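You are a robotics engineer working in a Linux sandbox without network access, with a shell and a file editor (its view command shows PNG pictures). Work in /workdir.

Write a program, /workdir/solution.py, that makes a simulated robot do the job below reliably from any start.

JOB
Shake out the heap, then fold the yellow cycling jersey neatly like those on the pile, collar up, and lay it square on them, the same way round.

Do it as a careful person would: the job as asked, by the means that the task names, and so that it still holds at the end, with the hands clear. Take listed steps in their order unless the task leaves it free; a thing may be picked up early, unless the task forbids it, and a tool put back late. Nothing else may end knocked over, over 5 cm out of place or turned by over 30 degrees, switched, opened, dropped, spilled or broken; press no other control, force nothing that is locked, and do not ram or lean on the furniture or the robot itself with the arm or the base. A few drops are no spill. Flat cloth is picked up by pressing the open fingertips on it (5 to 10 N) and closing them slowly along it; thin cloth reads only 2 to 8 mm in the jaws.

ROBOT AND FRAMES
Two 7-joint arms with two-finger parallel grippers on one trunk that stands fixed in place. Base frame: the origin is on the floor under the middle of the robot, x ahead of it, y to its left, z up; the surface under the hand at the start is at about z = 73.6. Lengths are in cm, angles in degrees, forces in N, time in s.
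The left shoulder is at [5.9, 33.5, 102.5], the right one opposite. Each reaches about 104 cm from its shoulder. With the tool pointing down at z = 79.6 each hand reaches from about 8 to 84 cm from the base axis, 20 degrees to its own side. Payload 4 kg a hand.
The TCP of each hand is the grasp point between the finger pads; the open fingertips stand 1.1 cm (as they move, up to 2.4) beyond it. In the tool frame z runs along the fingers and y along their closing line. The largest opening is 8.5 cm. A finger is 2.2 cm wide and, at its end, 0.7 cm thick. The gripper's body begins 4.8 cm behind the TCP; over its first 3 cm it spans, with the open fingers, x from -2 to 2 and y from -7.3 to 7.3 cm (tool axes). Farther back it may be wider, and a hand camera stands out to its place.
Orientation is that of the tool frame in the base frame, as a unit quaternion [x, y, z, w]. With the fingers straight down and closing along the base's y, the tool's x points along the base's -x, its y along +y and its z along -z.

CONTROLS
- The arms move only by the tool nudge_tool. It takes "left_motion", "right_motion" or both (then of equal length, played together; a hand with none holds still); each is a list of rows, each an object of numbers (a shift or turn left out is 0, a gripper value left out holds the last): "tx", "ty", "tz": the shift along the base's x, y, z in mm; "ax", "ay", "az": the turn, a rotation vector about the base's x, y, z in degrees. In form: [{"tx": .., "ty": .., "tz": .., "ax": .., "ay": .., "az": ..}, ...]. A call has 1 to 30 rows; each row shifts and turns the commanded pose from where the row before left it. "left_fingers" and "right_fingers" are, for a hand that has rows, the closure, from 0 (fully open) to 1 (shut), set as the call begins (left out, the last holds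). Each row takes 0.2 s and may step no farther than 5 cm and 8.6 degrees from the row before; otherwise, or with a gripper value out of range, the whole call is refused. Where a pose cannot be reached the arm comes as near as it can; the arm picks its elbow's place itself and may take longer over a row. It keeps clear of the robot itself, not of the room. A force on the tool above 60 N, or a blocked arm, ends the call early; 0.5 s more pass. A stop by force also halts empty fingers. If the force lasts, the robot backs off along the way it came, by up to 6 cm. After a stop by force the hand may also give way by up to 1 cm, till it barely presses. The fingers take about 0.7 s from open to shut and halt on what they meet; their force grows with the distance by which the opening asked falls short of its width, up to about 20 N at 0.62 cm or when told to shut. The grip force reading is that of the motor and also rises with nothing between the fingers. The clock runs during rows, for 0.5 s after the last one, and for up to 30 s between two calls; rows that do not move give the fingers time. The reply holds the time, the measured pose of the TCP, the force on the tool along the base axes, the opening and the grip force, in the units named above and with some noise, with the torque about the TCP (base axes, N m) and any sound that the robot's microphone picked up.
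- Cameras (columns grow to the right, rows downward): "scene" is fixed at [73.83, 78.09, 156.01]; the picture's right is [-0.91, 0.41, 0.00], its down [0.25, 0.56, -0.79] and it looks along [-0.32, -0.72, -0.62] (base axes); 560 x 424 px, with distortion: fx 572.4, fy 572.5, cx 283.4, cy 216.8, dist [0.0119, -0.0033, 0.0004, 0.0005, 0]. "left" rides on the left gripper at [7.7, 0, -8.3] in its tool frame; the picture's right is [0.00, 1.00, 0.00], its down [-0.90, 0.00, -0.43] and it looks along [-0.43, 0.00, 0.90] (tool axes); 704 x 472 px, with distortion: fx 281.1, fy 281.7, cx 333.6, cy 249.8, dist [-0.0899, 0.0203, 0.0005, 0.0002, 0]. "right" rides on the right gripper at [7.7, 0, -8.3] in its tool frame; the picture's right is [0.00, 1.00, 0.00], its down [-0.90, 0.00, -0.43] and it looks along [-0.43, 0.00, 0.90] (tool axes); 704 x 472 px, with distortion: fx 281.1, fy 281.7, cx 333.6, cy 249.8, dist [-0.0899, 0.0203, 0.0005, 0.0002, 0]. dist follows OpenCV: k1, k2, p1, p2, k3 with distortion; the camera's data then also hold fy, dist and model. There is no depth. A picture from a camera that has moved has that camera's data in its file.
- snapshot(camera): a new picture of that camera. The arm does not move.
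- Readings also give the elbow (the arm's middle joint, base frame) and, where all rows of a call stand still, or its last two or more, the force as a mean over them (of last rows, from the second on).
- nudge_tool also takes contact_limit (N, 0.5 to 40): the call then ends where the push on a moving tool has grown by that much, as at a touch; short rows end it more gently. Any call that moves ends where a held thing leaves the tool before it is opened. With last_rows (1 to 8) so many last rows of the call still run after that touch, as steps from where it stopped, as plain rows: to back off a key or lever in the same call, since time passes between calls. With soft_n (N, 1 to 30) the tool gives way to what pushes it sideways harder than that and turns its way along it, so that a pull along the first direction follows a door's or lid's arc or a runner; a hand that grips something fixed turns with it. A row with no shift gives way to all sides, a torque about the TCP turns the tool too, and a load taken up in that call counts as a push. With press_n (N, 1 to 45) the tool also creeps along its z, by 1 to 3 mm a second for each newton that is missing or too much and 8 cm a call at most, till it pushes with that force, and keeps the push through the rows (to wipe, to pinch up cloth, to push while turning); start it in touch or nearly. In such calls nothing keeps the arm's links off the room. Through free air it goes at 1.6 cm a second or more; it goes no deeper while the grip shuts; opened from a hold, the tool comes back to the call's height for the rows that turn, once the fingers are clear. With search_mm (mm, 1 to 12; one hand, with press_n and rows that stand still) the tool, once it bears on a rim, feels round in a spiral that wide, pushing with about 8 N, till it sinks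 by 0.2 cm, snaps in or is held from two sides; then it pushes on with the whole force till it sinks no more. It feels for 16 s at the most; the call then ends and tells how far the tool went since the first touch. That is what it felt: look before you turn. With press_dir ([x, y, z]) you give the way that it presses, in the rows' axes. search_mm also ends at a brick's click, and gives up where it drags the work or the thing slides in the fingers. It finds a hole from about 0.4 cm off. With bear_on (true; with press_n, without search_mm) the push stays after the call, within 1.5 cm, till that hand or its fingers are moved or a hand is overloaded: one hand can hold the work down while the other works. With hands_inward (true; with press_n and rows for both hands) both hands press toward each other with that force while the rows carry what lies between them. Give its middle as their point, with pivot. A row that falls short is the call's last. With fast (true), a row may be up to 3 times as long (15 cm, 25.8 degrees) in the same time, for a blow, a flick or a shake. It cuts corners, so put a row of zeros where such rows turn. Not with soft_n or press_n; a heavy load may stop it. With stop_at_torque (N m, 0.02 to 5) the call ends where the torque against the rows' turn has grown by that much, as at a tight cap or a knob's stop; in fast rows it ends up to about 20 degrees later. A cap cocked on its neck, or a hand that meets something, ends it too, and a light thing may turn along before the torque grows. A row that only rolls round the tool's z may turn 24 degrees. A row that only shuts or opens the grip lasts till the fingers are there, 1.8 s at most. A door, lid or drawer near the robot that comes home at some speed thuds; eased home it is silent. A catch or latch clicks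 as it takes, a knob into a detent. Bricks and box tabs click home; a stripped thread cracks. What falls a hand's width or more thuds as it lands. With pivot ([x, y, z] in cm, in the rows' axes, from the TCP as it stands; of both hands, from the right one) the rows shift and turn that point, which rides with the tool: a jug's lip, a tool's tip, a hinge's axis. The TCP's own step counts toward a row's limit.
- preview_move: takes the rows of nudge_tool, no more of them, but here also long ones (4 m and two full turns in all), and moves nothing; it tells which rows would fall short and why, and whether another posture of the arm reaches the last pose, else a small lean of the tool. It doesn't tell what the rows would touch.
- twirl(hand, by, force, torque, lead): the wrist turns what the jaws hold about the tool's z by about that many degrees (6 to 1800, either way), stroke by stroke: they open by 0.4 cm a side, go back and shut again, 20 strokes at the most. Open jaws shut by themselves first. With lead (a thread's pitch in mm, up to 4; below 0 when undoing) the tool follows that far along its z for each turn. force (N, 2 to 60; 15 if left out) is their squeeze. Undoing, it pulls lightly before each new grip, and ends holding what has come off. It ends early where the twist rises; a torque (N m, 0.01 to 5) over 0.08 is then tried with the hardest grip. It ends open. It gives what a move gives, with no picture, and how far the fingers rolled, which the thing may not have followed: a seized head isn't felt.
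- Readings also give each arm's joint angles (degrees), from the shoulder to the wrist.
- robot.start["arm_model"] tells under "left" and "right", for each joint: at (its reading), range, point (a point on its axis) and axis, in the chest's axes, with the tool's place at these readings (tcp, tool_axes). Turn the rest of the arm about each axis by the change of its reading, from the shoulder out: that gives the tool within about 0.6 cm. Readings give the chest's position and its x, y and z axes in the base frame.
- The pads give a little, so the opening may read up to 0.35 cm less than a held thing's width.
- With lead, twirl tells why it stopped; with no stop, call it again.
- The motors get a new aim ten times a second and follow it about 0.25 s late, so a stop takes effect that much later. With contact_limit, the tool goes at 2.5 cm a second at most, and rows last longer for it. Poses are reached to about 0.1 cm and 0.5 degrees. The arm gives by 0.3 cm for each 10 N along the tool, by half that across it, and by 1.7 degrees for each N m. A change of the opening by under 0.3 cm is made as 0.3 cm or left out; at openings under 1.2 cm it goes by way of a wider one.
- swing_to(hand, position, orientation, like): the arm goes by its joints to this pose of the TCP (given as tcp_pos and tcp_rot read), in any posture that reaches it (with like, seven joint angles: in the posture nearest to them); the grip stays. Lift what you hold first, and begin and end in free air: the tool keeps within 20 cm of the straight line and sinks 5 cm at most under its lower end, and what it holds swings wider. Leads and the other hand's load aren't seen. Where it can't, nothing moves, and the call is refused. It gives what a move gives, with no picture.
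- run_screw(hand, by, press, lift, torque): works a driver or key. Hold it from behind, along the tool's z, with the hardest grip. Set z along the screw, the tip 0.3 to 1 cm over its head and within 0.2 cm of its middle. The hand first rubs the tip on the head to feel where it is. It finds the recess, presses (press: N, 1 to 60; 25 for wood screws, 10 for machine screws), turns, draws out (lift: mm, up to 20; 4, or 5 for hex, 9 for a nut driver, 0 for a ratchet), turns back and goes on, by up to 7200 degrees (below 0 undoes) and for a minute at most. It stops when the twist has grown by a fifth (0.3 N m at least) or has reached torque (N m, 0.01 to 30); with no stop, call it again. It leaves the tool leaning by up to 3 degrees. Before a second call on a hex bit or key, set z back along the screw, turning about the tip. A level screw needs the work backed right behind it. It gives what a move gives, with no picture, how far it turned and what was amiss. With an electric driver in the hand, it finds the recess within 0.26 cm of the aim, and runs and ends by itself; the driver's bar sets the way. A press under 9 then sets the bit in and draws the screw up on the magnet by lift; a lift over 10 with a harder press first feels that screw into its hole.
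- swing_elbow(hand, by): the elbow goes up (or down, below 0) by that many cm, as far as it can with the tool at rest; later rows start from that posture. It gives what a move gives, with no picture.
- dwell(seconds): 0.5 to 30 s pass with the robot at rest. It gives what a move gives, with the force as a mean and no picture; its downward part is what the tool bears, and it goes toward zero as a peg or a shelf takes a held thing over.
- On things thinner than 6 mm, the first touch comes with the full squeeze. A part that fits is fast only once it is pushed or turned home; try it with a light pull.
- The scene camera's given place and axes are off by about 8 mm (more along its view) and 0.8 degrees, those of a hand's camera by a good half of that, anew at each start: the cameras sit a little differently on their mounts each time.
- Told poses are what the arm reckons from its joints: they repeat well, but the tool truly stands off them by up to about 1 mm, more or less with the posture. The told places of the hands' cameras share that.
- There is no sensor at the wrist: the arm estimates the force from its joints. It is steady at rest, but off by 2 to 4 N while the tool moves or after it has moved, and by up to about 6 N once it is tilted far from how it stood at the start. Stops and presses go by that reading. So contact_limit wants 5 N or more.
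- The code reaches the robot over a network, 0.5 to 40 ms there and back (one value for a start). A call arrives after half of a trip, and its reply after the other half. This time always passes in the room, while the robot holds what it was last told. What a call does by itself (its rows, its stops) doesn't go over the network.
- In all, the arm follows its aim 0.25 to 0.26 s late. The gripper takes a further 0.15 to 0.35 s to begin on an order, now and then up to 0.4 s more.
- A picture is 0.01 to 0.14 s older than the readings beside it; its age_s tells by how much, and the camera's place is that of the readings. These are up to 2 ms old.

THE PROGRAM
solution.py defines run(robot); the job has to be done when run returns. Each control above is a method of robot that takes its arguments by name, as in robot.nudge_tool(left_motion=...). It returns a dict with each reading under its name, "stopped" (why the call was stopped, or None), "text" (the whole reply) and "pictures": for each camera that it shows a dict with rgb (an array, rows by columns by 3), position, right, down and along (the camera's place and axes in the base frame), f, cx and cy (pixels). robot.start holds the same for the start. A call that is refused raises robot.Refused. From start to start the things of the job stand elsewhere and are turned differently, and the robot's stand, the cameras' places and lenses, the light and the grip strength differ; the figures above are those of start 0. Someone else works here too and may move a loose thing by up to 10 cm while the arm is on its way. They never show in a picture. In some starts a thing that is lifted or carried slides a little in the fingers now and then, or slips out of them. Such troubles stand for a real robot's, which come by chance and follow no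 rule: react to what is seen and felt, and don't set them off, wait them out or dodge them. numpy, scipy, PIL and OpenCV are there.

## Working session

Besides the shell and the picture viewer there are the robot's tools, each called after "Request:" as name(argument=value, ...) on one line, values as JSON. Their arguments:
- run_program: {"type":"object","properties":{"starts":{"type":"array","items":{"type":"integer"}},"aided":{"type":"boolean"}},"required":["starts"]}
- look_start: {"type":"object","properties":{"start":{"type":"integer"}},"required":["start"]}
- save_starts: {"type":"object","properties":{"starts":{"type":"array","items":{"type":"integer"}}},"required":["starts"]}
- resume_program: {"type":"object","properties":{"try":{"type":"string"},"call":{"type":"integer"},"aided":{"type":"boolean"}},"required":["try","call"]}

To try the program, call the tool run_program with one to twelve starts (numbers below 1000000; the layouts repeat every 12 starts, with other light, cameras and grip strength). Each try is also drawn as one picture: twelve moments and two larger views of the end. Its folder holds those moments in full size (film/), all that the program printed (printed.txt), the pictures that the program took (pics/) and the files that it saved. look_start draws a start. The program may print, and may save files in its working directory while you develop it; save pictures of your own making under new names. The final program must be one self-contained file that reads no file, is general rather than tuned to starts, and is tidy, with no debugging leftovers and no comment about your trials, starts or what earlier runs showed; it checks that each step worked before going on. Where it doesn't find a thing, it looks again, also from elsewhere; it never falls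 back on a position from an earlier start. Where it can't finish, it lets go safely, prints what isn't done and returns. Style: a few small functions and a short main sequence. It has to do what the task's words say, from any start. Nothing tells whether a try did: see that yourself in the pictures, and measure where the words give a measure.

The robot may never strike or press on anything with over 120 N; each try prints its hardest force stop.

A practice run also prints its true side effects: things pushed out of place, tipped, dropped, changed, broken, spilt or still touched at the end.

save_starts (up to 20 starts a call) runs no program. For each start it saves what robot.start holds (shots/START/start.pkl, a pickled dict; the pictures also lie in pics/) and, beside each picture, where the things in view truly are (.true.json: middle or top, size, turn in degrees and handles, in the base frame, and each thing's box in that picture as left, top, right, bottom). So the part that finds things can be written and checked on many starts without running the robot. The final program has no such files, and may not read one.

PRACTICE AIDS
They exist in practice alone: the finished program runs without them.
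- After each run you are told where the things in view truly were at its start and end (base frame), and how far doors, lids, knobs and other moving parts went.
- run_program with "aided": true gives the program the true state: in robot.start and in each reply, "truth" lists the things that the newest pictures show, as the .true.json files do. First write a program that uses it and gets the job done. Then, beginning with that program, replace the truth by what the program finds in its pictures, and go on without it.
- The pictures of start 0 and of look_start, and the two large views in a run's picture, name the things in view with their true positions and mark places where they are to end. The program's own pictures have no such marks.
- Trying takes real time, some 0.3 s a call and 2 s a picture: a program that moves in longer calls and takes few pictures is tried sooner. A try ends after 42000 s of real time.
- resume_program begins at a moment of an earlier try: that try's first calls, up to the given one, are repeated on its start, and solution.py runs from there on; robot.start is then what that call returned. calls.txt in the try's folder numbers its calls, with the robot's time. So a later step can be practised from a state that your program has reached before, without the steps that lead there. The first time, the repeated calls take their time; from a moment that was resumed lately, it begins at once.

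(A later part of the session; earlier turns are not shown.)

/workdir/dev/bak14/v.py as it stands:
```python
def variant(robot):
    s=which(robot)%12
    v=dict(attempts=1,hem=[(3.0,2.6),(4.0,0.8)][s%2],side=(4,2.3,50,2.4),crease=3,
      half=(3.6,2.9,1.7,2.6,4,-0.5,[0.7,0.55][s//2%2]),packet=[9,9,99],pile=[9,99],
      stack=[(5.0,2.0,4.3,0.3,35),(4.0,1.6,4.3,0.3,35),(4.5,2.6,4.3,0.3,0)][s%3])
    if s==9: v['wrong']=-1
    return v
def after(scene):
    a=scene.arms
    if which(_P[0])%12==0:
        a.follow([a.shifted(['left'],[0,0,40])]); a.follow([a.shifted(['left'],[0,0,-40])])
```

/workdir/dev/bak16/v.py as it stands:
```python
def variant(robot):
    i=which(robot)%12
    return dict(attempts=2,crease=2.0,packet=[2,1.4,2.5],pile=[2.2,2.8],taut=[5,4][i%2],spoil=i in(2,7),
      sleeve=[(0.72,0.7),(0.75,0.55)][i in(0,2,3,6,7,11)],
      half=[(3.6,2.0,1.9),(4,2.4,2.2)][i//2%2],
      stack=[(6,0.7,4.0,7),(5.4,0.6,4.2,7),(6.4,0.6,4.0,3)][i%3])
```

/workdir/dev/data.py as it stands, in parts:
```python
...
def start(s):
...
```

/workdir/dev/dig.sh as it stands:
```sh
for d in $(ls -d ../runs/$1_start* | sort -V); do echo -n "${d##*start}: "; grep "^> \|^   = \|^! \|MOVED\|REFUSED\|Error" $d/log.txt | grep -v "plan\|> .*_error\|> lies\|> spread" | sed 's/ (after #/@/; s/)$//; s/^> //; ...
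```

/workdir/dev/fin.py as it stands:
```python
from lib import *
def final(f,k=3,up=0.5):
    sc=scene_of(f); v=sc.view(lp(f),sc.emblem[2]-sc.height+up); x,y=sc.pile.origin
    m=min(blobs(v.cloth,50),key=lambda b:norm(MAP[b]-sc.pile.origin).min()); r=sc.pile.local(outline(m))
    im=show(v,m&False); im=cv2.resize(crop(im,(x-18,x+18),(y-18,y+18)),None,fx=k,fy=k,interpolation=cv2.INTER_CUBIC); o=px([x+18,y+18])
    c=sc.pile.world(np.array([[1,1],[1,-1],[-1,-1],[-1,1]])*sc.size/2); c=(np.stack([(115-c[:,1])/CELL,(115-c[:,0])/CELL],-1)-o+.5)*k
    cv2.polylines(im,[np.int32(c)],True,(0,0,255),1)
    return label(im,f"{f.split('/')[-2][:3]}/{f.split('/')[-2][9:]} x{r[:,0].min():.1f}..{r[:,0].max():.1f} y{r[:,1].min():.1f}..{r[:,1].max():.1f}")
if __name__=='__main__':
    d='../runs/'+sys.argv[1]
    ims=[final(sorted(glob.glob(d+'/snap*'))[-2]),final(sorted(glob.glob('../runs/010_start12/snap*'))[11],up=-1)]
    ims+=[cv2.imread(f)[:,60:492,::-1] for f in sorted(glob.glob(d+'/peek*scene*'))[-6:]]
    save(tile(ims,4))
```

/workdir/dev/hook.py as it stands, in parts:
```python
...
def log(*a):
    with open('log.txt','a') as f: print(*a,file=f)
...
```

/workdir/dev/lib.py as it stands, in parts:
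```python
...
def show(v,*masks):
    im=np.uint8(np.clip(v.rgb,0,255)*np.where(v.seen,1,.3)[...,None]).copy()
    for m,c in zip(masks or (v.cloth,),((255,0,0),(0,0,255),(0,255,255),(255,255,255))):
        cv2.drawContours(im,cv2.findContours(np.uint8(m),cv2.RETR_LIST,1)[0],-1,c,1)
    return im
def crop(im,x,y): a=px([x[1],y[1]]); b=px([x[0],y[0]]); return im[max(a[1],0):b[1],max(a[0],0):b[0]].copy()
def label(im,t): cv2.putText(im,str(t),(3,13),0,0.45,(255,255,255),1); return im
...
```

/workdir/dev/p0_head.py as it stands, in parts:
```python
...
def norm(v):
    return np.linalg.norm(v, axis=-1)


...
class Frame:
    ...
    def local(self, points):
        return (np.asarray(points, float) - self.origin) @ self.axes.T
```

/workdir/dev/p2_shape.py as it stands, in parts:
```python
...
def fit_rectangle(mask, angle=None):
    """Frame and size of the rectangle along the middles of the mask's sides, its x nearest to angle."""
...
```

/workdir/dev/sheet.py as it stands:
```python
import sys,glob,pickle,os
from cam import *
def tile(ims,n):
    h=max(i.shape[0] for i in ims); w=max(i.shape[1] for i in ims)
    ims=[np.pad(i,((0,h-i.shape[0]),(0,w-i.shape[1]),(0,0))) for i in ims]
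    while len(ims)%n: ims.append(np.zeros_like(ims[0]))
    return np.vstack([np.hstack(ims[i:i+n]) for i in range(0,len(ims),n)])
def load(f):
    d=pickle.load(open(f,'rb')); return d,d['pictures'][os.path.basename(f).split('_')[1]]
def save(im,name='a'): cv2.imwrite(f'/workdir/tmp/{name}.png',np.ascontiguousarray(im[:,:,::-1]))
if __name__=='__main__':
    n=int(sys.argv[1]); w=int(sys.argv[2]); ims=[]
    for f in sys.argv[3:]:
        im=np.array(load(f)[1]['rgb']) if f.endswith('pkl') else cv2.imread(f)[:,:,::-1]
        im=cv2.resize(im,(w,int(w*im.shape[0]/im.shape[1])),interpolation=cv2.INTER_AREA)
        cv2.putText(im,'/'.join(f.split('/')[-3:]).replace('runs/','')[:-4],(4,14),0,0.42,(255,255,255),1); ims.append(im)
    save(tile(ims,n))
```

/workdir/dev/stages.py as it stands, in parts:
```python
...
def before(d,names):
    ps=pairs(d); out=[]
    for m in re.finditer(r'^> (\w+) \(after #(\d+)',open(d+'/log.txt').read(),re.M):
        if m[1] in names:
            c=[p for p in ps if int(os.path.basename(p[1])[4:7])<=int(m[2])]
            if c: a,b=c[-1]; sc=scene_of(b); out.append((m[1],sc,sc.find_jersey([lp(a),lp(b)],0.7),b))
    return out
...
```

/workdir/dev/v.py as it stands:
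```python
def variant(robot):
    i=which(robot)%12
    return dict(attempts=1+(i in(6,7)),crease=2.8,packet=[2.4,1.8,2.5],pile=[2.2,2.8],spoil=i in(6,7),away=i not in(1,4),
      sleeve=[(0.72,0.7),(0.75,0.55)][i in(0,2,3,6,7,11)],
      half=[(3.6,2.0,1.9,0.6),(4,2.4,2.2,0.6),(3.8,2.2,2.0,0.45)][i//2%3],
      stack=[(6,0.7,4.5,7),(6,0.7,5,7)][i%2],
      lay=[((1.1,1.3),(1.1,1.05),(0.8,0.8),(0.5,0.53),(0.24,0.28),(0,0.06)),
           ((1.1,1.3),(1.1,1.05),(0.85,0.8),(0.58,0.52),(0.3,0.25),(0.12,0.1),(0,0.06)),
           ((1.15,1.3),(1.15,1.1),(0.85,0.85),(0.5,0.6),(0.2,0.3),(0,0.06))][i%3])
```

Request:
run_program(starts=[24,25,26,27,28,29,30,31,32,33,34,35], aided=true)

```text
start 24: the program ran to its end; ended at 622 s after 255 calls; force stops 0; side effects: none; picture: runs/017_start24/film.png
truly, at the start (base frame, cm): yellow cycling jersey middle [53.4, 10.8, 77.1], its own corners (two of the hem, then the upper outer ends) [[54.0, 4.3, 73.7], [50.9, 10.6, 73.7], [57.4, 20.7, 73.7], [57.8, 12.1, 73.7]], the middle of its top edge [55.9, 11.7, 81.2], 17% lying open; folded yellow jersey middle [50.5, -21.5, 76.7], turned -86.0 degrees; folded yellow jersey middle [51.4, -20.9, 74.6], turned -89.0 degrees
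truly, at the end (base frame, cm): yellow cycling jersey middle [62.8, 23.6, 74.2], its own corners (two of the hem, then the upper outer ends) [[39.2, 39.4, 74.3], [39.5, 6.1, 73.9], [73.1, 0.5, 73.7], [73.8, 50.8, 74.4]], the middle of its top edge [70.9, 24.5, 73.7], 78% lying open
Setback: the jersey would not lie flat
Not done: the jersey does not lie neatly folded on the pile; every attempt had a setback

start 25: the program ran to its end; ended at 466 s after 225 calls; force stops 0; side effects: none; picture: runs/017_start25/film.png
truly, at the start (base frame, cm): yellow cycling jersey middle [60.5, 2.0, 77.5], its own corners (two of the hem, then the upper outer ends) [[65.4, -2.2, 74.2], [58.9, 0.1, 74.2], [56.5, 11.9, 74.2], [62.8, 5.9, 74.1]], the middle of its top edge [61.7, 4.4, 81.6], 17% lying open; folded yellow jersey middle [49.8, -29.1, 77.1], turned -90.0 degrees; folded yellow jersey middle [50.7, -29.0, 75.0], turned -92.0 degrees
truly, at the end (base frame, cm): yellow cycling jersey middle [46.1, -32.9, 79.8], its own corners (two of the hem, then the upper outer ends) [[61.3, -20.6, 79.6], [60.4, -33.3, 79.5], [47.2, -33.7, 78.9], [35.7, -30.8, 84.2]], the middle of its top edge [49.3, -40.3, 80.7], 30% lying open
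Setback: the jersey does not lie square on the pile
Not done: the jersey does not lie neatly folded on the pile; every attempt had a setback

start 26: the program ran to its end; ended at 624 s after 255 calls; force stops 0; side effects: none; picture: runs/017_start26/film.png
truly, at the start (base frame, cm): yellow cycling jersey middle [65.1, -15.5, 77.4], its own corners (two of the hem, then the upper outer ends) [[67.7, -21.4, 74.1], [62.8, -16.5, 74.1], [65.7, -4.9, 74.1], [68.8, -12.9, 74.0]], the middle of its top edge [67.2, -13.8, 81.6], 17% lying open; folded yellow jersey middle [62.6, -40.8, 77.1], turned -95.0 degrees; folded yellow jersey middle [63.5, -40.5, 75.0], turned -98.0 degrees
truly, at the end (base frame, cm): yellow cycling jersey middle [70.3, 0.9, 74.7], its own corners (two of the hem, then the upper outer ends) [[48.7, 20.7, 74.1], [46.5, -13.4, 74.9], [78.5, -20.0, 75.0], [83.6, 23.6, 74.0]], the middle of its top edge [74.6, -1.3, 74.1], 71% lying open
Setback: the jersey would not lie flat
Not done: the jersey does not lie neatly folded on the pile; every attempt had a setback

start 27: the program ran to its end; ended at 612 s after 253 calls; force stops 0; side effects: none; picture: runs/017_start27/film.png
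truly, at the start (base frame, cm): yellow cycling jersey middle [62.7, 18.5, 77.7], its own corners (two of the hem, then the upper outer ends) [[66.5, 13.2, 74.4], [60.7, 17.1, 74.4], [61.2, 29.0, 74.4], [65.9, 21.8, 74.3]], the middle of its top edge [64.4, 20.6, 81.8], 17% lying open; folded yellow jersey middle [48.0, -8.3, 77.3], turned -94.0 degrees; folded yellow jersey middle [48.9, -8.3, 75.2], turned -96.0 degrees
truly, at the end (base frame, cm): yellow cycling jersey middle [63.4, 27.6, 74.9], its own corners (two of the hem, then the upper outer ends) [[77.8, 42.8, 75.7], [78.4, 15.4, 74.9], [53.3, 10.9, 75.0], [48.1, 46.1, 75.6]], the middle of its top edge [42.1, 26.6, 74.4], 73% lying open
Setback: the jersey would not lie flat
Not done: the jersey does not lie neatly folded on the pile; every attempt had a setback

start 28: the program ran to its end; ended at 445 s after 195 calls; force stops 0; side effects: none; picture: runs/017_start28/film.png
truly, at the start (base frame, cm): yellow cycling jersey middle [58.0, 5.3, 76.9], its own corners (two of the hem, then the upper outer ends) [[62.9, 1.0, 73.5], [56.4, 3.4, 73.5], [54.3, 15.2, 73.5], [60.4, 9.2, 73.4]], the middle of its top edge [59.3, 7.7, 81.0], 17% lying open; folded yellow jersey middle [54.5, -20.7, 76.5], turned -89.0 degrees; folded yellow jersey middle [55.4, -20.8, 74.4], turned -91.0 degrees
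truly, at the end (base frame, cm): yellow cycling jersey middle [53.1, -21.6, 79.0], its own corners (two of the hem, then the upper outer ends) [[66.3, -15.1, 79.5], [64.2, -22.0, 79.7], [51.7, -28.8, 78.5], [48.1, -18.4, 78.5]], the middle of its top edge [61.0, -23.6, 78.7], 26% lying open
The jersey is folded and lies on the pile.

start 29: the program ran to its end; ended at 624 s after 254 calls; force stops 0; side effects: none; picture: runs/017_start29/film.png
truly, at the start (base frame, cm): yellow cycling jersey middle [53.8, 15.2, 78.2], its own corners (two of the hem, then the upper outer ends) [[58.3, 10.5, 74.8], [52.0, 13.5, 74.8], [50.9, 25.4, 74.8], [56.5, 18.8, 74.8]], the middle of its top edge [55.3, 17.5, 82.3], 17% lying open; folded yellow jersey middle [48.3, -15.5, 77.8], turned -98.0 degrees; folded yellow jersey middle [49.3, -15.9, 75.7], turned -100.0 degrees
truly, at the end (base frame, cm): yellow cycling jersey middle [62.4, 30.4, 75.4], its own corners (two of the hem, then the upper outer ends) [[39.5, 46.6, 74.9], [38.8, 13.5, 75.9], [72.8, 5.7, 75.1], [74.3, 58.0, 75.3]], the middle of its top edge [69.6, 30.9, 74.9], 76% lying open
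Setback: the jersey would not lie flat
Not done: the jersey does not lie neatly folded on the pile; every attempt had a setback

start 30: the program ran to its end; ended at 1023 s after 420 calls; force stops 1, the hardest at 79 N; side effects: none; picture: runs/017_start30/film.png
truly, at the start (base frame, cm): yellow cycling jersey middle [55.8, 7.6, 77.2], its own corners (two of the hem, then the upper outer ends) [[56.9, 1.2, 73.8], [53.4, 7.1, 73.8], [59.1, 17.7, 73.8], [60.1, 9.1, 73.8]], the middle of its top edge [58.2, 8.7, 81.3], 17% lying open; folded yellow jersey middle [54.1, -21.9, 76.8], turned -107.0 degrees; folded yellow jersey middle [55.0, -22.4, 74.7], turned -109.0 degrees
truly, at the end (base frame, cm): yellow cycling jersey middle [70.7, 19.2, 74.5], its own corners (two of the hem, then the upper outer ends) [[57.8, 40.0, 73.8], [56.7, 7.3, 73.8], [76.9, -0.2, 74.1], [74.7, 30.1, 74.1]], the middle of its top edge [66.1, 18.0, 74.3], 55% lying open
Setback: stopped in row 16 (left hand): the force on the tool passed its limit at 79 N (the readings are from after the stop); the commanded pose is now the measured one
Setback: the jersey would not lie flat
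Not done: the jersey does not lie neatly folded on the pile; every attempt had a setback

start 31: the program ran to its end; ended at 1116 s after 473 calls; force stops 0; side effects: none; picture: runs/017_start31/film.png
truly, at the start (base frame, cm): yellow cycling jersey middle [55.6, -24.4, 78.4], its own corners (two of the hem, then the upper outer ends) [[59.9, -29.3, 75.0], [53.8, -26.1, 75.0], [53.2, -14.1, 75.0], [58.5, -20.9, 75.0]], the middle of its top edge [57.2, -22.2, 82.5], 17% lying open; folded yellow jersey middle [44.7, -49.1, 78.0], turned -99.0 degrees; folded yellow jersey middle [45.7, -49.3, 75.9], turned -102.0 degrees
truly, at the end (base frame, cm): yellow cycling jersey middle [41.6, 1.3, 77.3], its own corners (two of the hem, then the upper outer ends) [[42.6, 4.1, 80.1], [39.2, -7.1, 75.1], [30.5, 7.5, 75.0], [41.2, 6.0, 78.1]], the middle of its top edge [32.2, 11.4, 78.0], 21% lying open
Setback: the jersey would not lie flat
Setback: the jaws are empty
Not done: the jersey does not lie neatly folded on the pile; every attempt had a setback

start 32: the program ran to its end; ended at 393 s after 180 calls; force stops 0; side effects: none; picture: runs/017_start32/film.png
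truly, at the start (base frame, cm): yellow cycling jersey middle [55.3, 1.6, 76.5], its own corners (two of the hem, then the upper outer ends) [[59.4, -3.4, 73.2], [53.4, 0.1, 73.2], [53.1, 12.0, 73.2], [58.2, 5.1, 73.1]], the middle of its top edge [56.8, 3.8, 80.6], 17% lying open; folded yellow jersey middle [43.0, -25.5, 76.1], turned -94.0 degrees; folded yellow jersey middle [44.0, -25.0, 74.0], turned -97.0 degrees
truly, at the end (base frame, cm): yellow cycling jersey middle [42.4, -25.4, 78.5], its own corners (two of the hem, then the upper outer ends) [[55.0, -22.3, 78.2], [52.4, -31.8, 77.9], [41.6, -32.9, 78.1], [43.6, -13.9, 75.5]], the middle of its top edge [52.8, -26.4, 77.8], 28% lying open
The jersey is folded and lies on the pile.

start 33: the program ran to its end; ended at 611 s after 256 calls; force stops 0; side effects: none; picture: runs/017_start33/film.png
truly, at the start (base frame, cm): yellow cycling jersey middle [54.8, -1.1, 78.4], its own corners (two of the hem, then the upper outer ends) [[57.1, -7.2, 75.1], [52.5, -2.0, 75.1], [56.0, 9.4, 75.1], [58.7, 1.3, 75.0]], the middle of its top edge [57.0, 0.4, 82.5], 17% lying open; folded yellow jersey middle [46.4, -30.0, 78.0], turned -101.0 degrees; folded yellow jersey middle [47.4, -30.4, 76.0], turned -103.0 degrees
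truly, at the end (base frame, cm): yellow cycling jersey middle [62.3, 7.1, 75.9], its own corners (two of the hem, then the upper outer ends) [[39.0, 8.9, 75.1], [49.3, -8.8, 75.8], [71.3, -3.3, 76.5], [57.1, 25.5, 75.0]], the middle of its top edge [70.9, 17.2, 76.6], 55% lying open
Setback: the jersey would not lie flat
Not done: the jersey does not lie neatly folded on the pile; every attempt had a setback

start 34: the program ran to its end; ended at 613 s after 254 calls; force stops 0; side effects: none; picture: runs/017_start34/film.png
truly, at the start (base frame, cm): yellow cycling jersey middle [53.2, -7.3, 76.9], its own corners (two of the hem, then the upper outer ends) [[56.6, -12.8, 73.5], [51.1, -8.5, 73.5], [52.6, 3.3, 73.5], [56.7, -4.3, 73.5]], the middle of its top edge [55.1, -5.4, 81.0], 17% lying open; folded yellow jersey middle [42.4, -32.1, 76.5], turned -99.0 degrees; folded yellow jersey middle [43.3, -32.5, 74.4], turned -102.0 degrees
truly, at the end (base frame, cm): yellow cycling jersey middle [57.8, 15.6, 74.0], its own corners (two of the hem, then the upper outer ends) [[35.3, 31.6, 74.6], [33.6, -1.7, 74.3], [67.7, -10.6, 73.6], [69.8, 42.0, 74.3]], the middle of its top edge [64.5, 15.4, 73.5], 75% lying open
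Setback: the jersey would not lie flat
Not done: the jersey does not lie neatly folded on the pile; every attempt had a setback

start 35: the program ran to its end; ended at 597 s after 258 calls; force stops 0; side effects: none; picture: runs/017_start35/film.png
truly, at the start (base frame, cm): yellow cycling jersey middle [54.0, -13.8, 78.5], its own corners (two of the hem, then the upper outer ends) [[56.6, -19.7, 75.1], [51.8, -14.7, 75.1], [54.8, -3.2, 75.1], [57.8, -11.2, 75.1]], the middle of its top edge [56.2, -12.1, 82.6], 17% lying open; folded yellow jersey middle [46.3, -38.0, 78.1], turned -94.0 degrees; folded yellow jersey middle [47.2, -37.7, 76.0], turned -97.0 degrees
truly, at the end (base frame, cm): yellow cycling jersey middle [53.4, 0.6, 75.7], its own corners (two of the hem, then the upper outer ends) [[66.3, 18.8, 77.5], [51.2, 24.3, 75.2], [26.5, -0.3, 75.1], [65.1, -16.2, 76.2]], the middle of its top edge [46.9, -16.9, 76.9], 75% lying open
Setback: the jersey would not lie flat
Not done: the jersey does not lie neatly folded on the pile; every attempt had a setback
```

```bash
cd /workdir/dev; mkdir -p bak17; cp p?_*.py v.py bak17; C=7 K=0.72 python3 lks.py 017 24:80:200 26:80:200 27:80:200 29:80:200 33:80:200 34:80:200 32:80:200 2>/dev/null
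```

```text
(no output)
```

View /workdir/tmp/a.png

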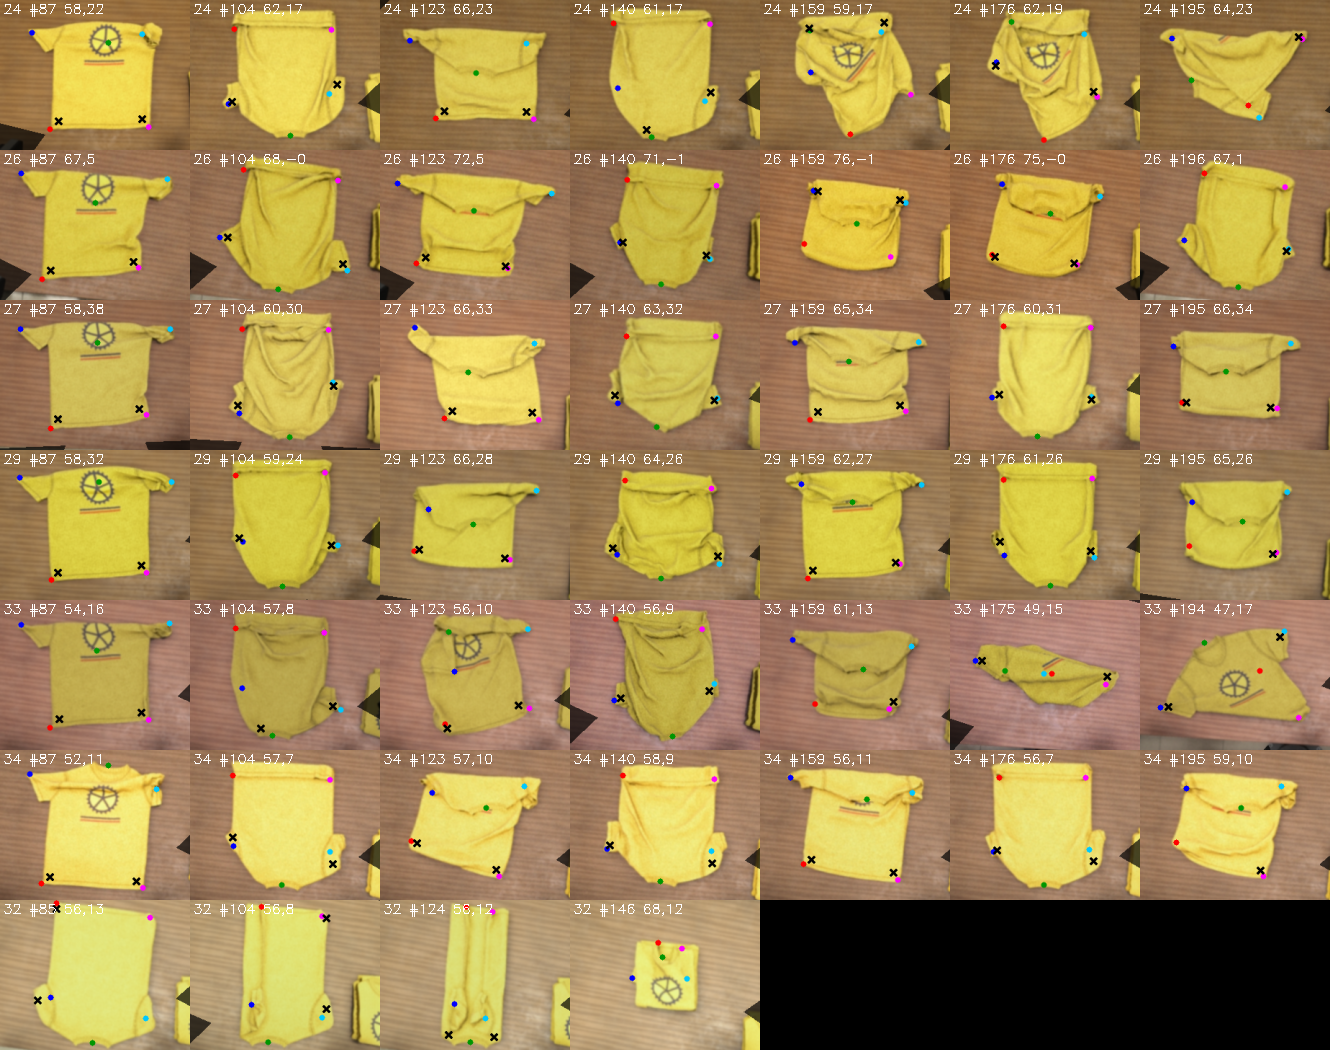

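```bash
cd /workdir/dev; bash dig.sh 017 | grep "^25\|^28\|^30\|^32\|^31" | sed 's/pull_taut@[0-9]* //g' | cut -c1-700; grep -B14 -A4 "STOP.*79 N" ../runs/017_start30/log.txt | cut -c1-230; cat stages.py pk.py; ls ../runs/017_start25/peek* | wc -l
```

```text
25: draw_out@33 open_out@49 open_out@68 lay_by_hem@87 =1.0 side_way@104 =1.3 side_way@123 =1.1 fold_in_half@142 =[1.  1.  1.5] stack@163 stack_way@166 left_behind@181 =0.8 left_behind@182 =5.4 stack_way@191 left_behind@206 =0.0 left_behind@207 =0.0 =[inf inf] !'the jersey does not lie square on the  put_down@220   #225 [3513s
28: draw_out@33 open_out@49 open_out@68 lay_by_hem@87 =1.0 side_way@104 =1.4 side_way@122 =1.2 fold_in_half@141 =[1.8 1.  1.1] stack@161 stack_way@164 left_behind@179 =0.0 left_behind@180 =0.0 =[0.7 2.5]   #195 [3299s
30: draw_out@33 open_out@49 open_out@68 lay_by_hem@87 =0.0 open_out@104 lay_by_hem@123 open_out@140 draw_out@160 open_out@176 !'stopped in row 16 (left hand): the for !'stopped in row 16 (left hand): the for put_down@188 take_off_pile@191 draw_out@199 open_out@215 open_out@234 lay_by_hem@253 =0.0 open_out@270 lay_by_hem@289 =0.0 open_out@306 draw_out@325 open_out@341 open_out@360 lay_by_hem@379 =0.0 open_out@396 !'the jersey would not lie flat' put_down@415   #420 [7066s
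31: draw_out@35 open_out@51 open_out@70 lay_by_hem@89 =0.0 open_out@106 lay_by_hem@125 =0.0 open_out@142 draw_out@161 open_out@177 open_out@196 lay_by_hem@215 =0.0 draw_out@232 !'the jersey would not lie flat' put_down@248 take_off_pile@250 draw_out@258 open_out@274 open_out@293 lay_by_hem@312 =0.0 open_out@329 lay_by_hem@348 =0.0 open_out@365 draw_out@384 open_out@400 open_out@419 open_out@438 open_out@457 !'the jaws are empty' !'the jaws are empty' !'the jaws are empty' put_down@467   #473 [7299s
32: draw_out@33 open_out@49 lay_by_hem@68 =1.0 side_way@85 =0.9 side_way@104 =1.0 fold_in_half@124 =[0.7 1.5 1.4] stack@146 stack_way@149 left_behind@164 =0.0 left_behind@165 =0.0 =[1.7 1.2]   #180 [2936s
      left: [44.96, 50.23, 76.29] w=0.36 F=[0.1, 1.5, 7.2] q=[-24, 40, -1, 110, 1, 29, 73] 
      right: [51.81, 2.48, 76.25] w=0.44 F=[2.4, 0.2, 8.1] q=[37, 53, -1, 77, 2, 49, 29]
  #184 [3728s t=462.0] nudge_tool {'left_motion': 15, 'right_motion': 15}  
      left: [85.12, 46.12, 118.06] w=0.33 F=[-0.6, 1.3, 1.4] q=[-13, 38, -6, 46, 3, 48, 74] 
      right: [79.68, -2.48, 117.99] w=0.44 F=[-1.3, -1.8, 1.7] q=[17, 38, -5, 46, -6, 48, 36]
> pull_taut (after #184)
  #185 [3763s t=464.8] nudge_tool {'left_motion': 3, 'contact_limit': 4.5} STOP stopped in row 2 (left hand): the force on the tool changed by as much as was asked; the commanded pose now li 
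      left: [85.61, 50.82, 118.07] w=0.33 F=[-0.9, 0.5, -0.3] q=[-18, 41, -8, 41, 0, 50, 78]
  #186 [3781s t=466.2] nudge_tool {'left_motion': 1, 'right_motion': 1}  
      left: [85.46, 48.76, 118.02] w=0.33 F=[1.1, 1.1, -0.3] q=[-16, 40, -7, 43, 2, 49, 76] 
      right: [79.72, -2.52, 117.95] w=0.44 F=[-1.8, -0.8, 1.8] q=[17, 38, -6, 46, -6, 48, 37]
  #187 [3803s t=467.9] nudge_tool {'left_motion': 6, 'right_motion': 6, 'fast': True}  
      left: [85.21, 48.6, 119.85] w=0.33 F=[0.4, 0.2, 2.6] q=[-16, 39, -8, 42, 2, 50, 76] 
      right: [79.45, -2.62, 119.23] w=0.44 F=[-1.2, -0.1, 4.4] q=[17, 38, -6, 46, -5, 49, 36]
  #188 [3855s t=471.9] nudge_tool {'left_motion': 16, 'right_motion': 16} STOP stopped in row 16 (left hand): the force on the tool passed its limit at 79 N (the readings are from after the 
      left: [45.65, 54.01, 76.36] w=0.33 F=[-1.0, 0.5, 0.0] q=[-31, 42, -5, 106, 6, 33, 88] 
      right: [39.06, 3.14, 77.5] w=0.44 F=[1.1, 0.7, 2.1] q=[47, 44, -1, 96, 0, 40, 7]
!  open_out Setback('stopped in row 16 (left hand): the force on the tool passed its limit at 79 N (the readings are from after the stop); the commanded pose is now the measured one')
!  spread Setback('stopped in row 16 (left hand): the force on the tool passed its limit at 79 N (the readings are from after the stop); the commanded pose is now the measured one')
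"""stages.py RUN starts : the last look before each of the named steps, large, with a 5 cm grid of dots"""
from lib import *
import re
from looks import pairs
def before(d,names):
    ps=pairs(d); out=[]
    for m in re.finditer(r'^> (\w+) \(after #(\d+)',open(d+'/log.txt').read(),re.M):
        if m[1] in names:
            c=[p for p in ps if int(os.path.basename(p[1])[4:7])<=int(m[2])]
            if c: a,b=c[-1]; sc=scene_of(b); out.append((m[1],sc,sc.find_jersey([lp(a),lp(b)],0.7),b))
    return out
if __name__=='__main__':
    k=float(os.environ.get('K',1.5)); rows=[]; W=float(os.environ.get('W',23))
    for s in sys.argv[2:]:
        d=f'../runs/{sys.argv[1]}_start{s}'; ims=[]; c=None
        for n,sc,si,f in before(d,os.environ.get('N','fold_side fold_in_half stack').split()):
            p=MAP[si.mask]; c=(p.min(0)+p.max(0))/2 if c is None else c; x,y=c
            v=min(si.views,key=lambda v:v.rgb[si.mask&v.seen].mean()+1000*(~v.seen[si.mask]).mean())
            fr,size=fit_rectangle(si.mask,sc.edge.angle)
            im=show(v,si.mask&False); im[::20,::20]=0
            im=cv2.resize(crop(im,(x-27,x+27),(y-W,y+W)),None,fx=k,fy=k,interpolation=cv2.INTER_CUBIC)
            ims.append(label(im,f'{s} #{os.path.basename(f)[4:7]} {size.round(1)} {fr.angle:.0f}'))
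        if ims: rows.append(tile(ims,len(ims)))
    save(tile(rows,int(os.environ.get('C',1))))
"""pk.py RUN start:index[:cams] ... : peeks"""
from lib import *
ims=[]
for a in sys.argv[2:]:
    s,i,*c=a.split(':')
    for cam in ('scene','left','right'):
        if c and cam[0] not in c[0]: continue
        f=sorted(glob.glob(f'../runs/{sys.argv[1]}_start{s}/peek*{cam}*'))[int(i)]; im=cv2.imread(f)[:,:,::-1]
        ims.append(label(np.ascontiguousarray(im[24:448,54:614] if cam!='scene' else im),s+' '+os.path.basename(f)))
save(tile(ims,int(os.environ.get('C',3))))
25
```

```bash
cd /workdir/dev; sed -n '185,188p' ../runs/017_start30/calls.txt | cut -c1-400; grep -rhoa "commanded pose now li[^\"]\{0,150\}" ../runs/00[2-9]*/ 2>/dev/null | sort | uniq -c | head -3; python3 - <<'E'
import re,glob,numpy as np
big=[]
for d in sorted(glob.glob('../runs/01[67]_start*')):
    t=open(d+'/log.txt').read()
    P=lambda s:{h:np.array(eval(p)) for h,p,w in re.findall(r'(left|right): (\[.*?\]) w=([-\d.]+)',s)}
    for m in re.finditer(r"'fast': True.*\n((?:      .*\n)+)",t):
        b=P(t[:m.start()][-600:]); a=P(m[1])
        big.append((round(max(np.linalg.norm(a[h]-b[h]) for h in a),1),round(max(a[h][0] for h in a))))
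print(len(big),sorted(big)[::-1][:40])
E
N="side_way fold_in_half stack" K=1.3 W=21 python3 stages.py 017 25 28 32 2>/dev/null
```

```text
185 464.8 s nudge_tool
186 466.2 s nudge_tool
187 467.9 s nudge_tool
188 471.9 s nudge_tool
     12 commanded pose now li 
     56 commanded pose now lies on the row's line, as far along as the tool got
     13 commanded pose now lies on the row's line, as far along as the tool got 
229 [(np.float64(2.0), 80), (np.float64(2.0), 80), (np.float64(2.0), 80), (np.float64(1.9), 86), (np.float64(1.9), 85), (np.float64(1.9), 81), (np.float64(1.8), 82), (np.float64(1.8), 81), (np.float64(1.8), 80), (np.float64(1.8), 80), (np.float64(1.8), 80), (np.float64(1.8), 80), (np.float64(1.8), 80), (np.float64(1.7), 91), (np.float64(1.7), 90), (np.float64(1.7), 89), (np.float64(1.6), 91), (np.float64(1.6), 90), (np.float64(1.6), 85), (np.float64(1.6), 85), (np.float64(1.6), 81), (np.float64(1.6), 80), (np.float64(1.5), 85), (np.float64(1.5), 85), (np.float64(1.4), 80), (np.float64(1.4), 80), (np.float64(1.4), 80), (np.float64(1.2), 81), (np.float64(1.2), 80), (np.float64(1.2), 80), (np.float64(1.1), 85), (np.float64(1.0), 80), (np.float64(0.7), 79), (np.float64(0.7), 78), (np.float64(0.7), 77), (np.float64(0.7), 77), (np.float64(0.6), 81), (np.float64(0.6), 76), (np.float64(0.5), 77), (np.float64(0.5), 76)]
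```

View /workdir/tmp/a.png

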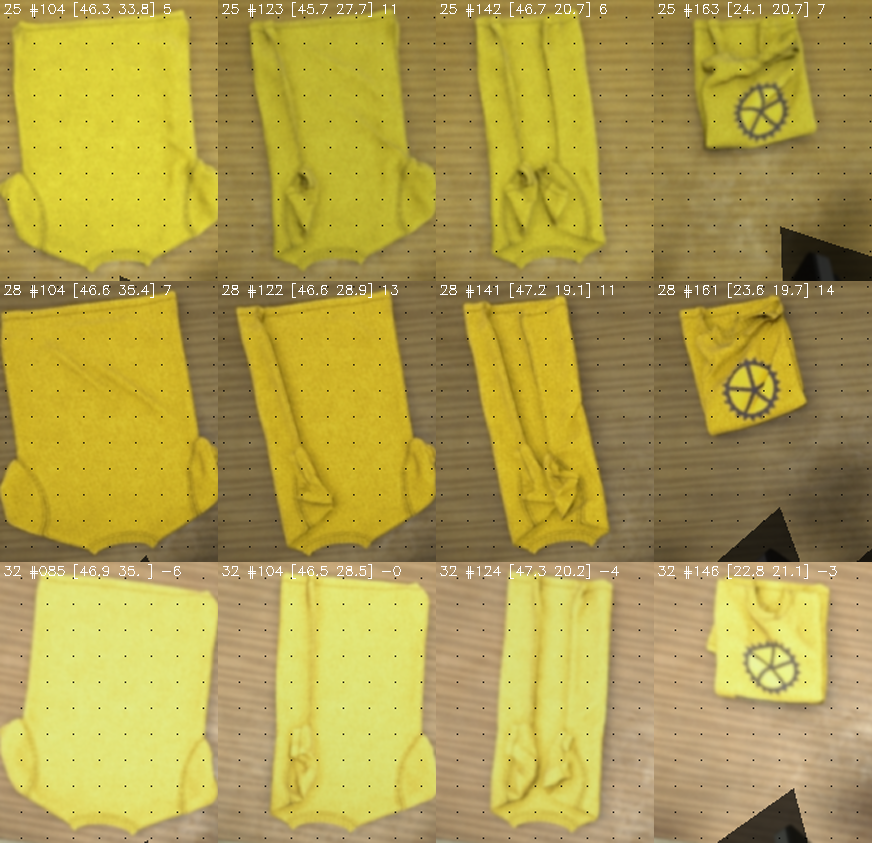

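```bash
cd /workdir/dev; cat > t19.py <<'E'
"""t19.py RUN... : half fold packets with stroke heights"""
from lib import *
import re
from stages import before
from looks import pairs
ims=[]
for run in sys.argv[1:]:
  for d in sorted(glob.glob(f'../runs/{run}_start*')):
    t=open(d+'/log.txt').read()
    for (n,sc,si,f),m in zip(before(d,['packet_errors']),re.finditer('> packet_errors',t)):
        seg=t[:m.start()]; i=seg.rfind(' peek')
        P=re.findall(r'(left|right): (\[.*?\]) w=([-\d.]+) F=(\[.*?\])',seg[i-400:i])[-2:]+re.findall(r'(left|right): (\[.*?\]) w=([-\d.]+) F=(\[.*?\])',seg[i:])[2:4]
        T=[x for x in pickle.load(open(f,'rb')).get('truth') or [] if 'neck' in x]
        fr,size=fit_rectangle(si.mask,sc.edge.angle)
        print(d[8:],re.search(r"'half': (\(.*?\))",t)[1] if "'half'" in t else '',[(round(eval(p)[0]),round(eval(p)[2]-sc.height-2.4,1).item()) for h,p,w,F in P],size.round(1),*([round(T[0]['top_z']-sc.height,1),'neck',fr.local(T[0]['neck'][:2]).round(1),'slv',fr.local(np.array(T[0]['own_corners'])[2:,:2])[:,1].round(1)] if T else []))
        x,y=fr.origin
        v=min(si.views,key=lambda v:np.nan_to_num(v.rgb[si.mask&v.seen].mean())+1000*(~v.seen[si.mask]).mean())
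        ims.append(label(cv2.resize(crop(show(v,si.mask&False),(x-16,x+16),(y-16,y+16)),(250,250),interpolation=cv2.INTER_CUBIC),d[8:]))
save(tile(ims,5))
E
python3 t19.py 016 017 2>/dev/null; cp ../tmp/a.png ../tmp/b.png; python3 pk.py 017 25:2
```

```text
016_start25 (3.6, 2.0, 1.9) [(71, 2.3), (72, 2.1), (74, 2.0), (76, 1.9)] [23.7 21.7] 4.5 neck [8.7 0.3] slv [-8.2  7.4]
016_start28 (3.6, 2.0, 1.9) [(74, 2.3), (75, 1.6), (77, 2.2), (79, 1.5)] [23.5 21.1] 3.8 neck [9.6 1.4] slv [-4.3  8.9]
016_start29 (3.6, 2.0, 1.9) [(74, 2.1), (74, 1.7), (78, 2.0), (78, 1.4)] [23.2 21.4] 4.2 neck [9.6 2.1] slv [-11.6   9.6]
016_start30 (4, 2.4, 2.2) [(77, 2.0), (76, 1.7), (81, 1.9), (79, 1.6)] [22.9 23.1] 5.2 neck [8.5 1. ] slv [-5.3 12.3]
016_start31 (4, 2.4, 2.2) [(65, 2.1), (67, 2.0), (69, 2.0), (71, 2.0)] [23.6 20.3] 4.2 neck [9.1 0.5] slv [-8.5  6.2]
016_start32 (3.6, 2.0, 1.9) [(73, 2.3), (72, 2.0), (77, 2.1), (76, 1.8)] [23.1 21.1] 5.2 neck [ 6.2 -1.5] slv [-7.3  6.9]
016_start33 (3.6, 2.0, 1.9) [(70, 2.4), (71, 2.0), (74, 2.2), (75, 2.0)] [23.7 21.8] 4.0 neck [8.4 0.2] slv [-7.8  6.2]
017_start25 (3.6, 2.0, 1.9, 0.6) [(72, 2.2), (73, 2.0), (76, 2.0), (77, 2.3)] [24.1 20.7] 5.1 neck [ 3.9 -2.4] slv [-3.   7.4]
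017_start28 (3.8, 2.2, 2.0, 0.45) [(74, 2.1), (76, 1.5), (78, 2.1), (80, 2.5)] [23.6 19.7] 5.6 neck [ 6.9 -1.8] slv [-7.3  2.5]
017_start32 (4, 2.4, 2.2, 0.6) [(73, 2.3), (72, 2.3), (77, 2.3), (76, 2.3)] [22.8 21.1] 4.8 neck [6.4 1.7] slv [-7.1 11.8]
```

View /workdir/tmp/b.png

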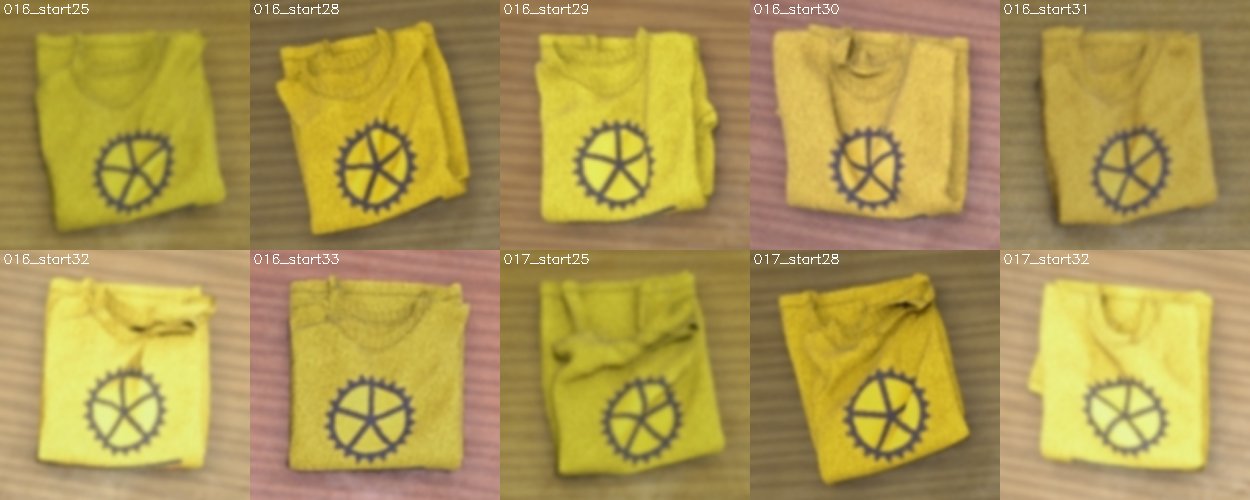

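View /workdir/tmp/a.png

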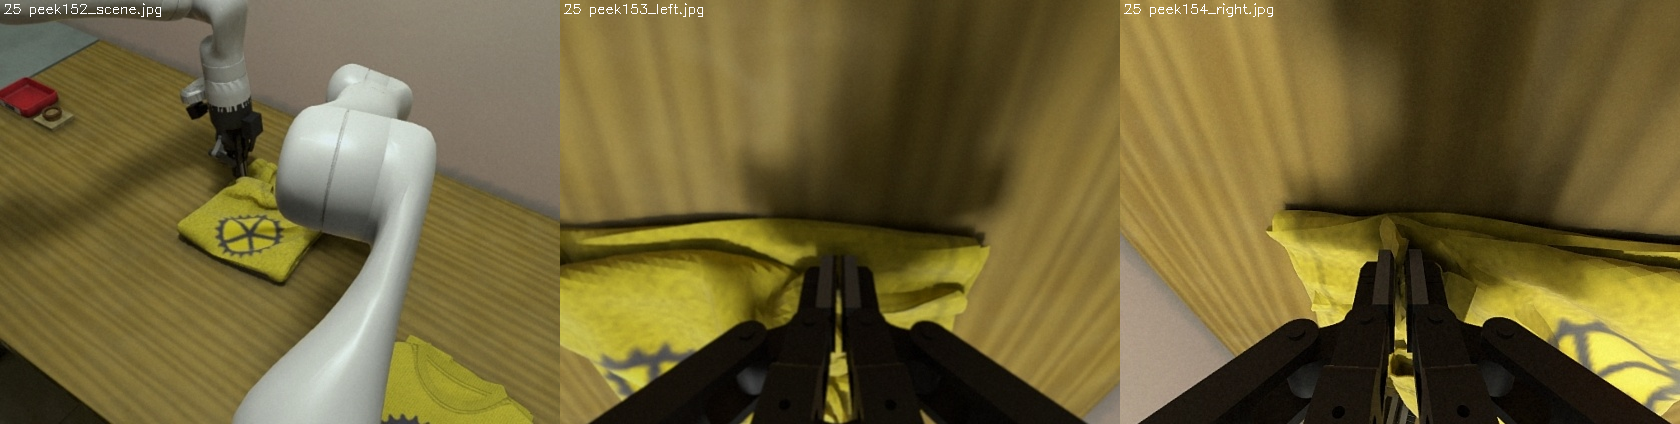

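```bash
cd /workdir/dev; S=300 python3 ends.py 017 28 32; cp ../tmp/a.png ../tmp/b.png; S=300 python3 ends.py 016 25 28 29 32 33; python3 - <<'E'
from lib import *
a,b=[cv2.imread(f'../tmp/{n}.png')[:,:,::-1] for n in 'ba']; save(np.vstack([a,b]))
E
cp ../tmp/a.png ../tmp/b.png; python3 pk.py 017 28:3:s 28:4:s 28:5:s 28:6:s 32:5:s 32:6:s
```

```text
start28 corners [[-11.1, -10.6], [9.4, -10.4], [11.7, 9.1], [-11.9, 8.6]] neck [ 6.4 -3. ] top 4.4 0.26
start32 corners [[-10.7, 10.4], [-11.2, -10.9], [10.8, -10.6], [9.4, 11.4]] neck [ 9.8 -0.2] top 3.6 0.28
start25 corners [[-11.6, 9.6], [-9.3, -12.1], [9.4, -10.8], [12.8, 10.1]] neck [8.4 0.9] top 5.2 0.28
start28 corners [[-7.6, -11.7], [10.0, -9.1], [11.5, 9.2], [-11.9, 7.9]] neck [8.4 1.1] top 5.4 0.25
start29 corners [[-10.3, 8.1], [-6.6, -11.9], [11.4, -9.2], [11.0, 8.9]] neck [9.4 1.8] top 5.7 0.24
start32 corners [[-11.0, 10.4], [-9.6, -10.6], [9.3, -10.1], [10.9, 8.3]] neck [ 8.5 -2. ] top 4.6 0.26
start33 corners [[-10.0, -11.2], [10.6, -10.3], [11.2, 10.0], [-10.6, 10.2]] neck [ 8.2 -0.1] top 4.7 0.27
```

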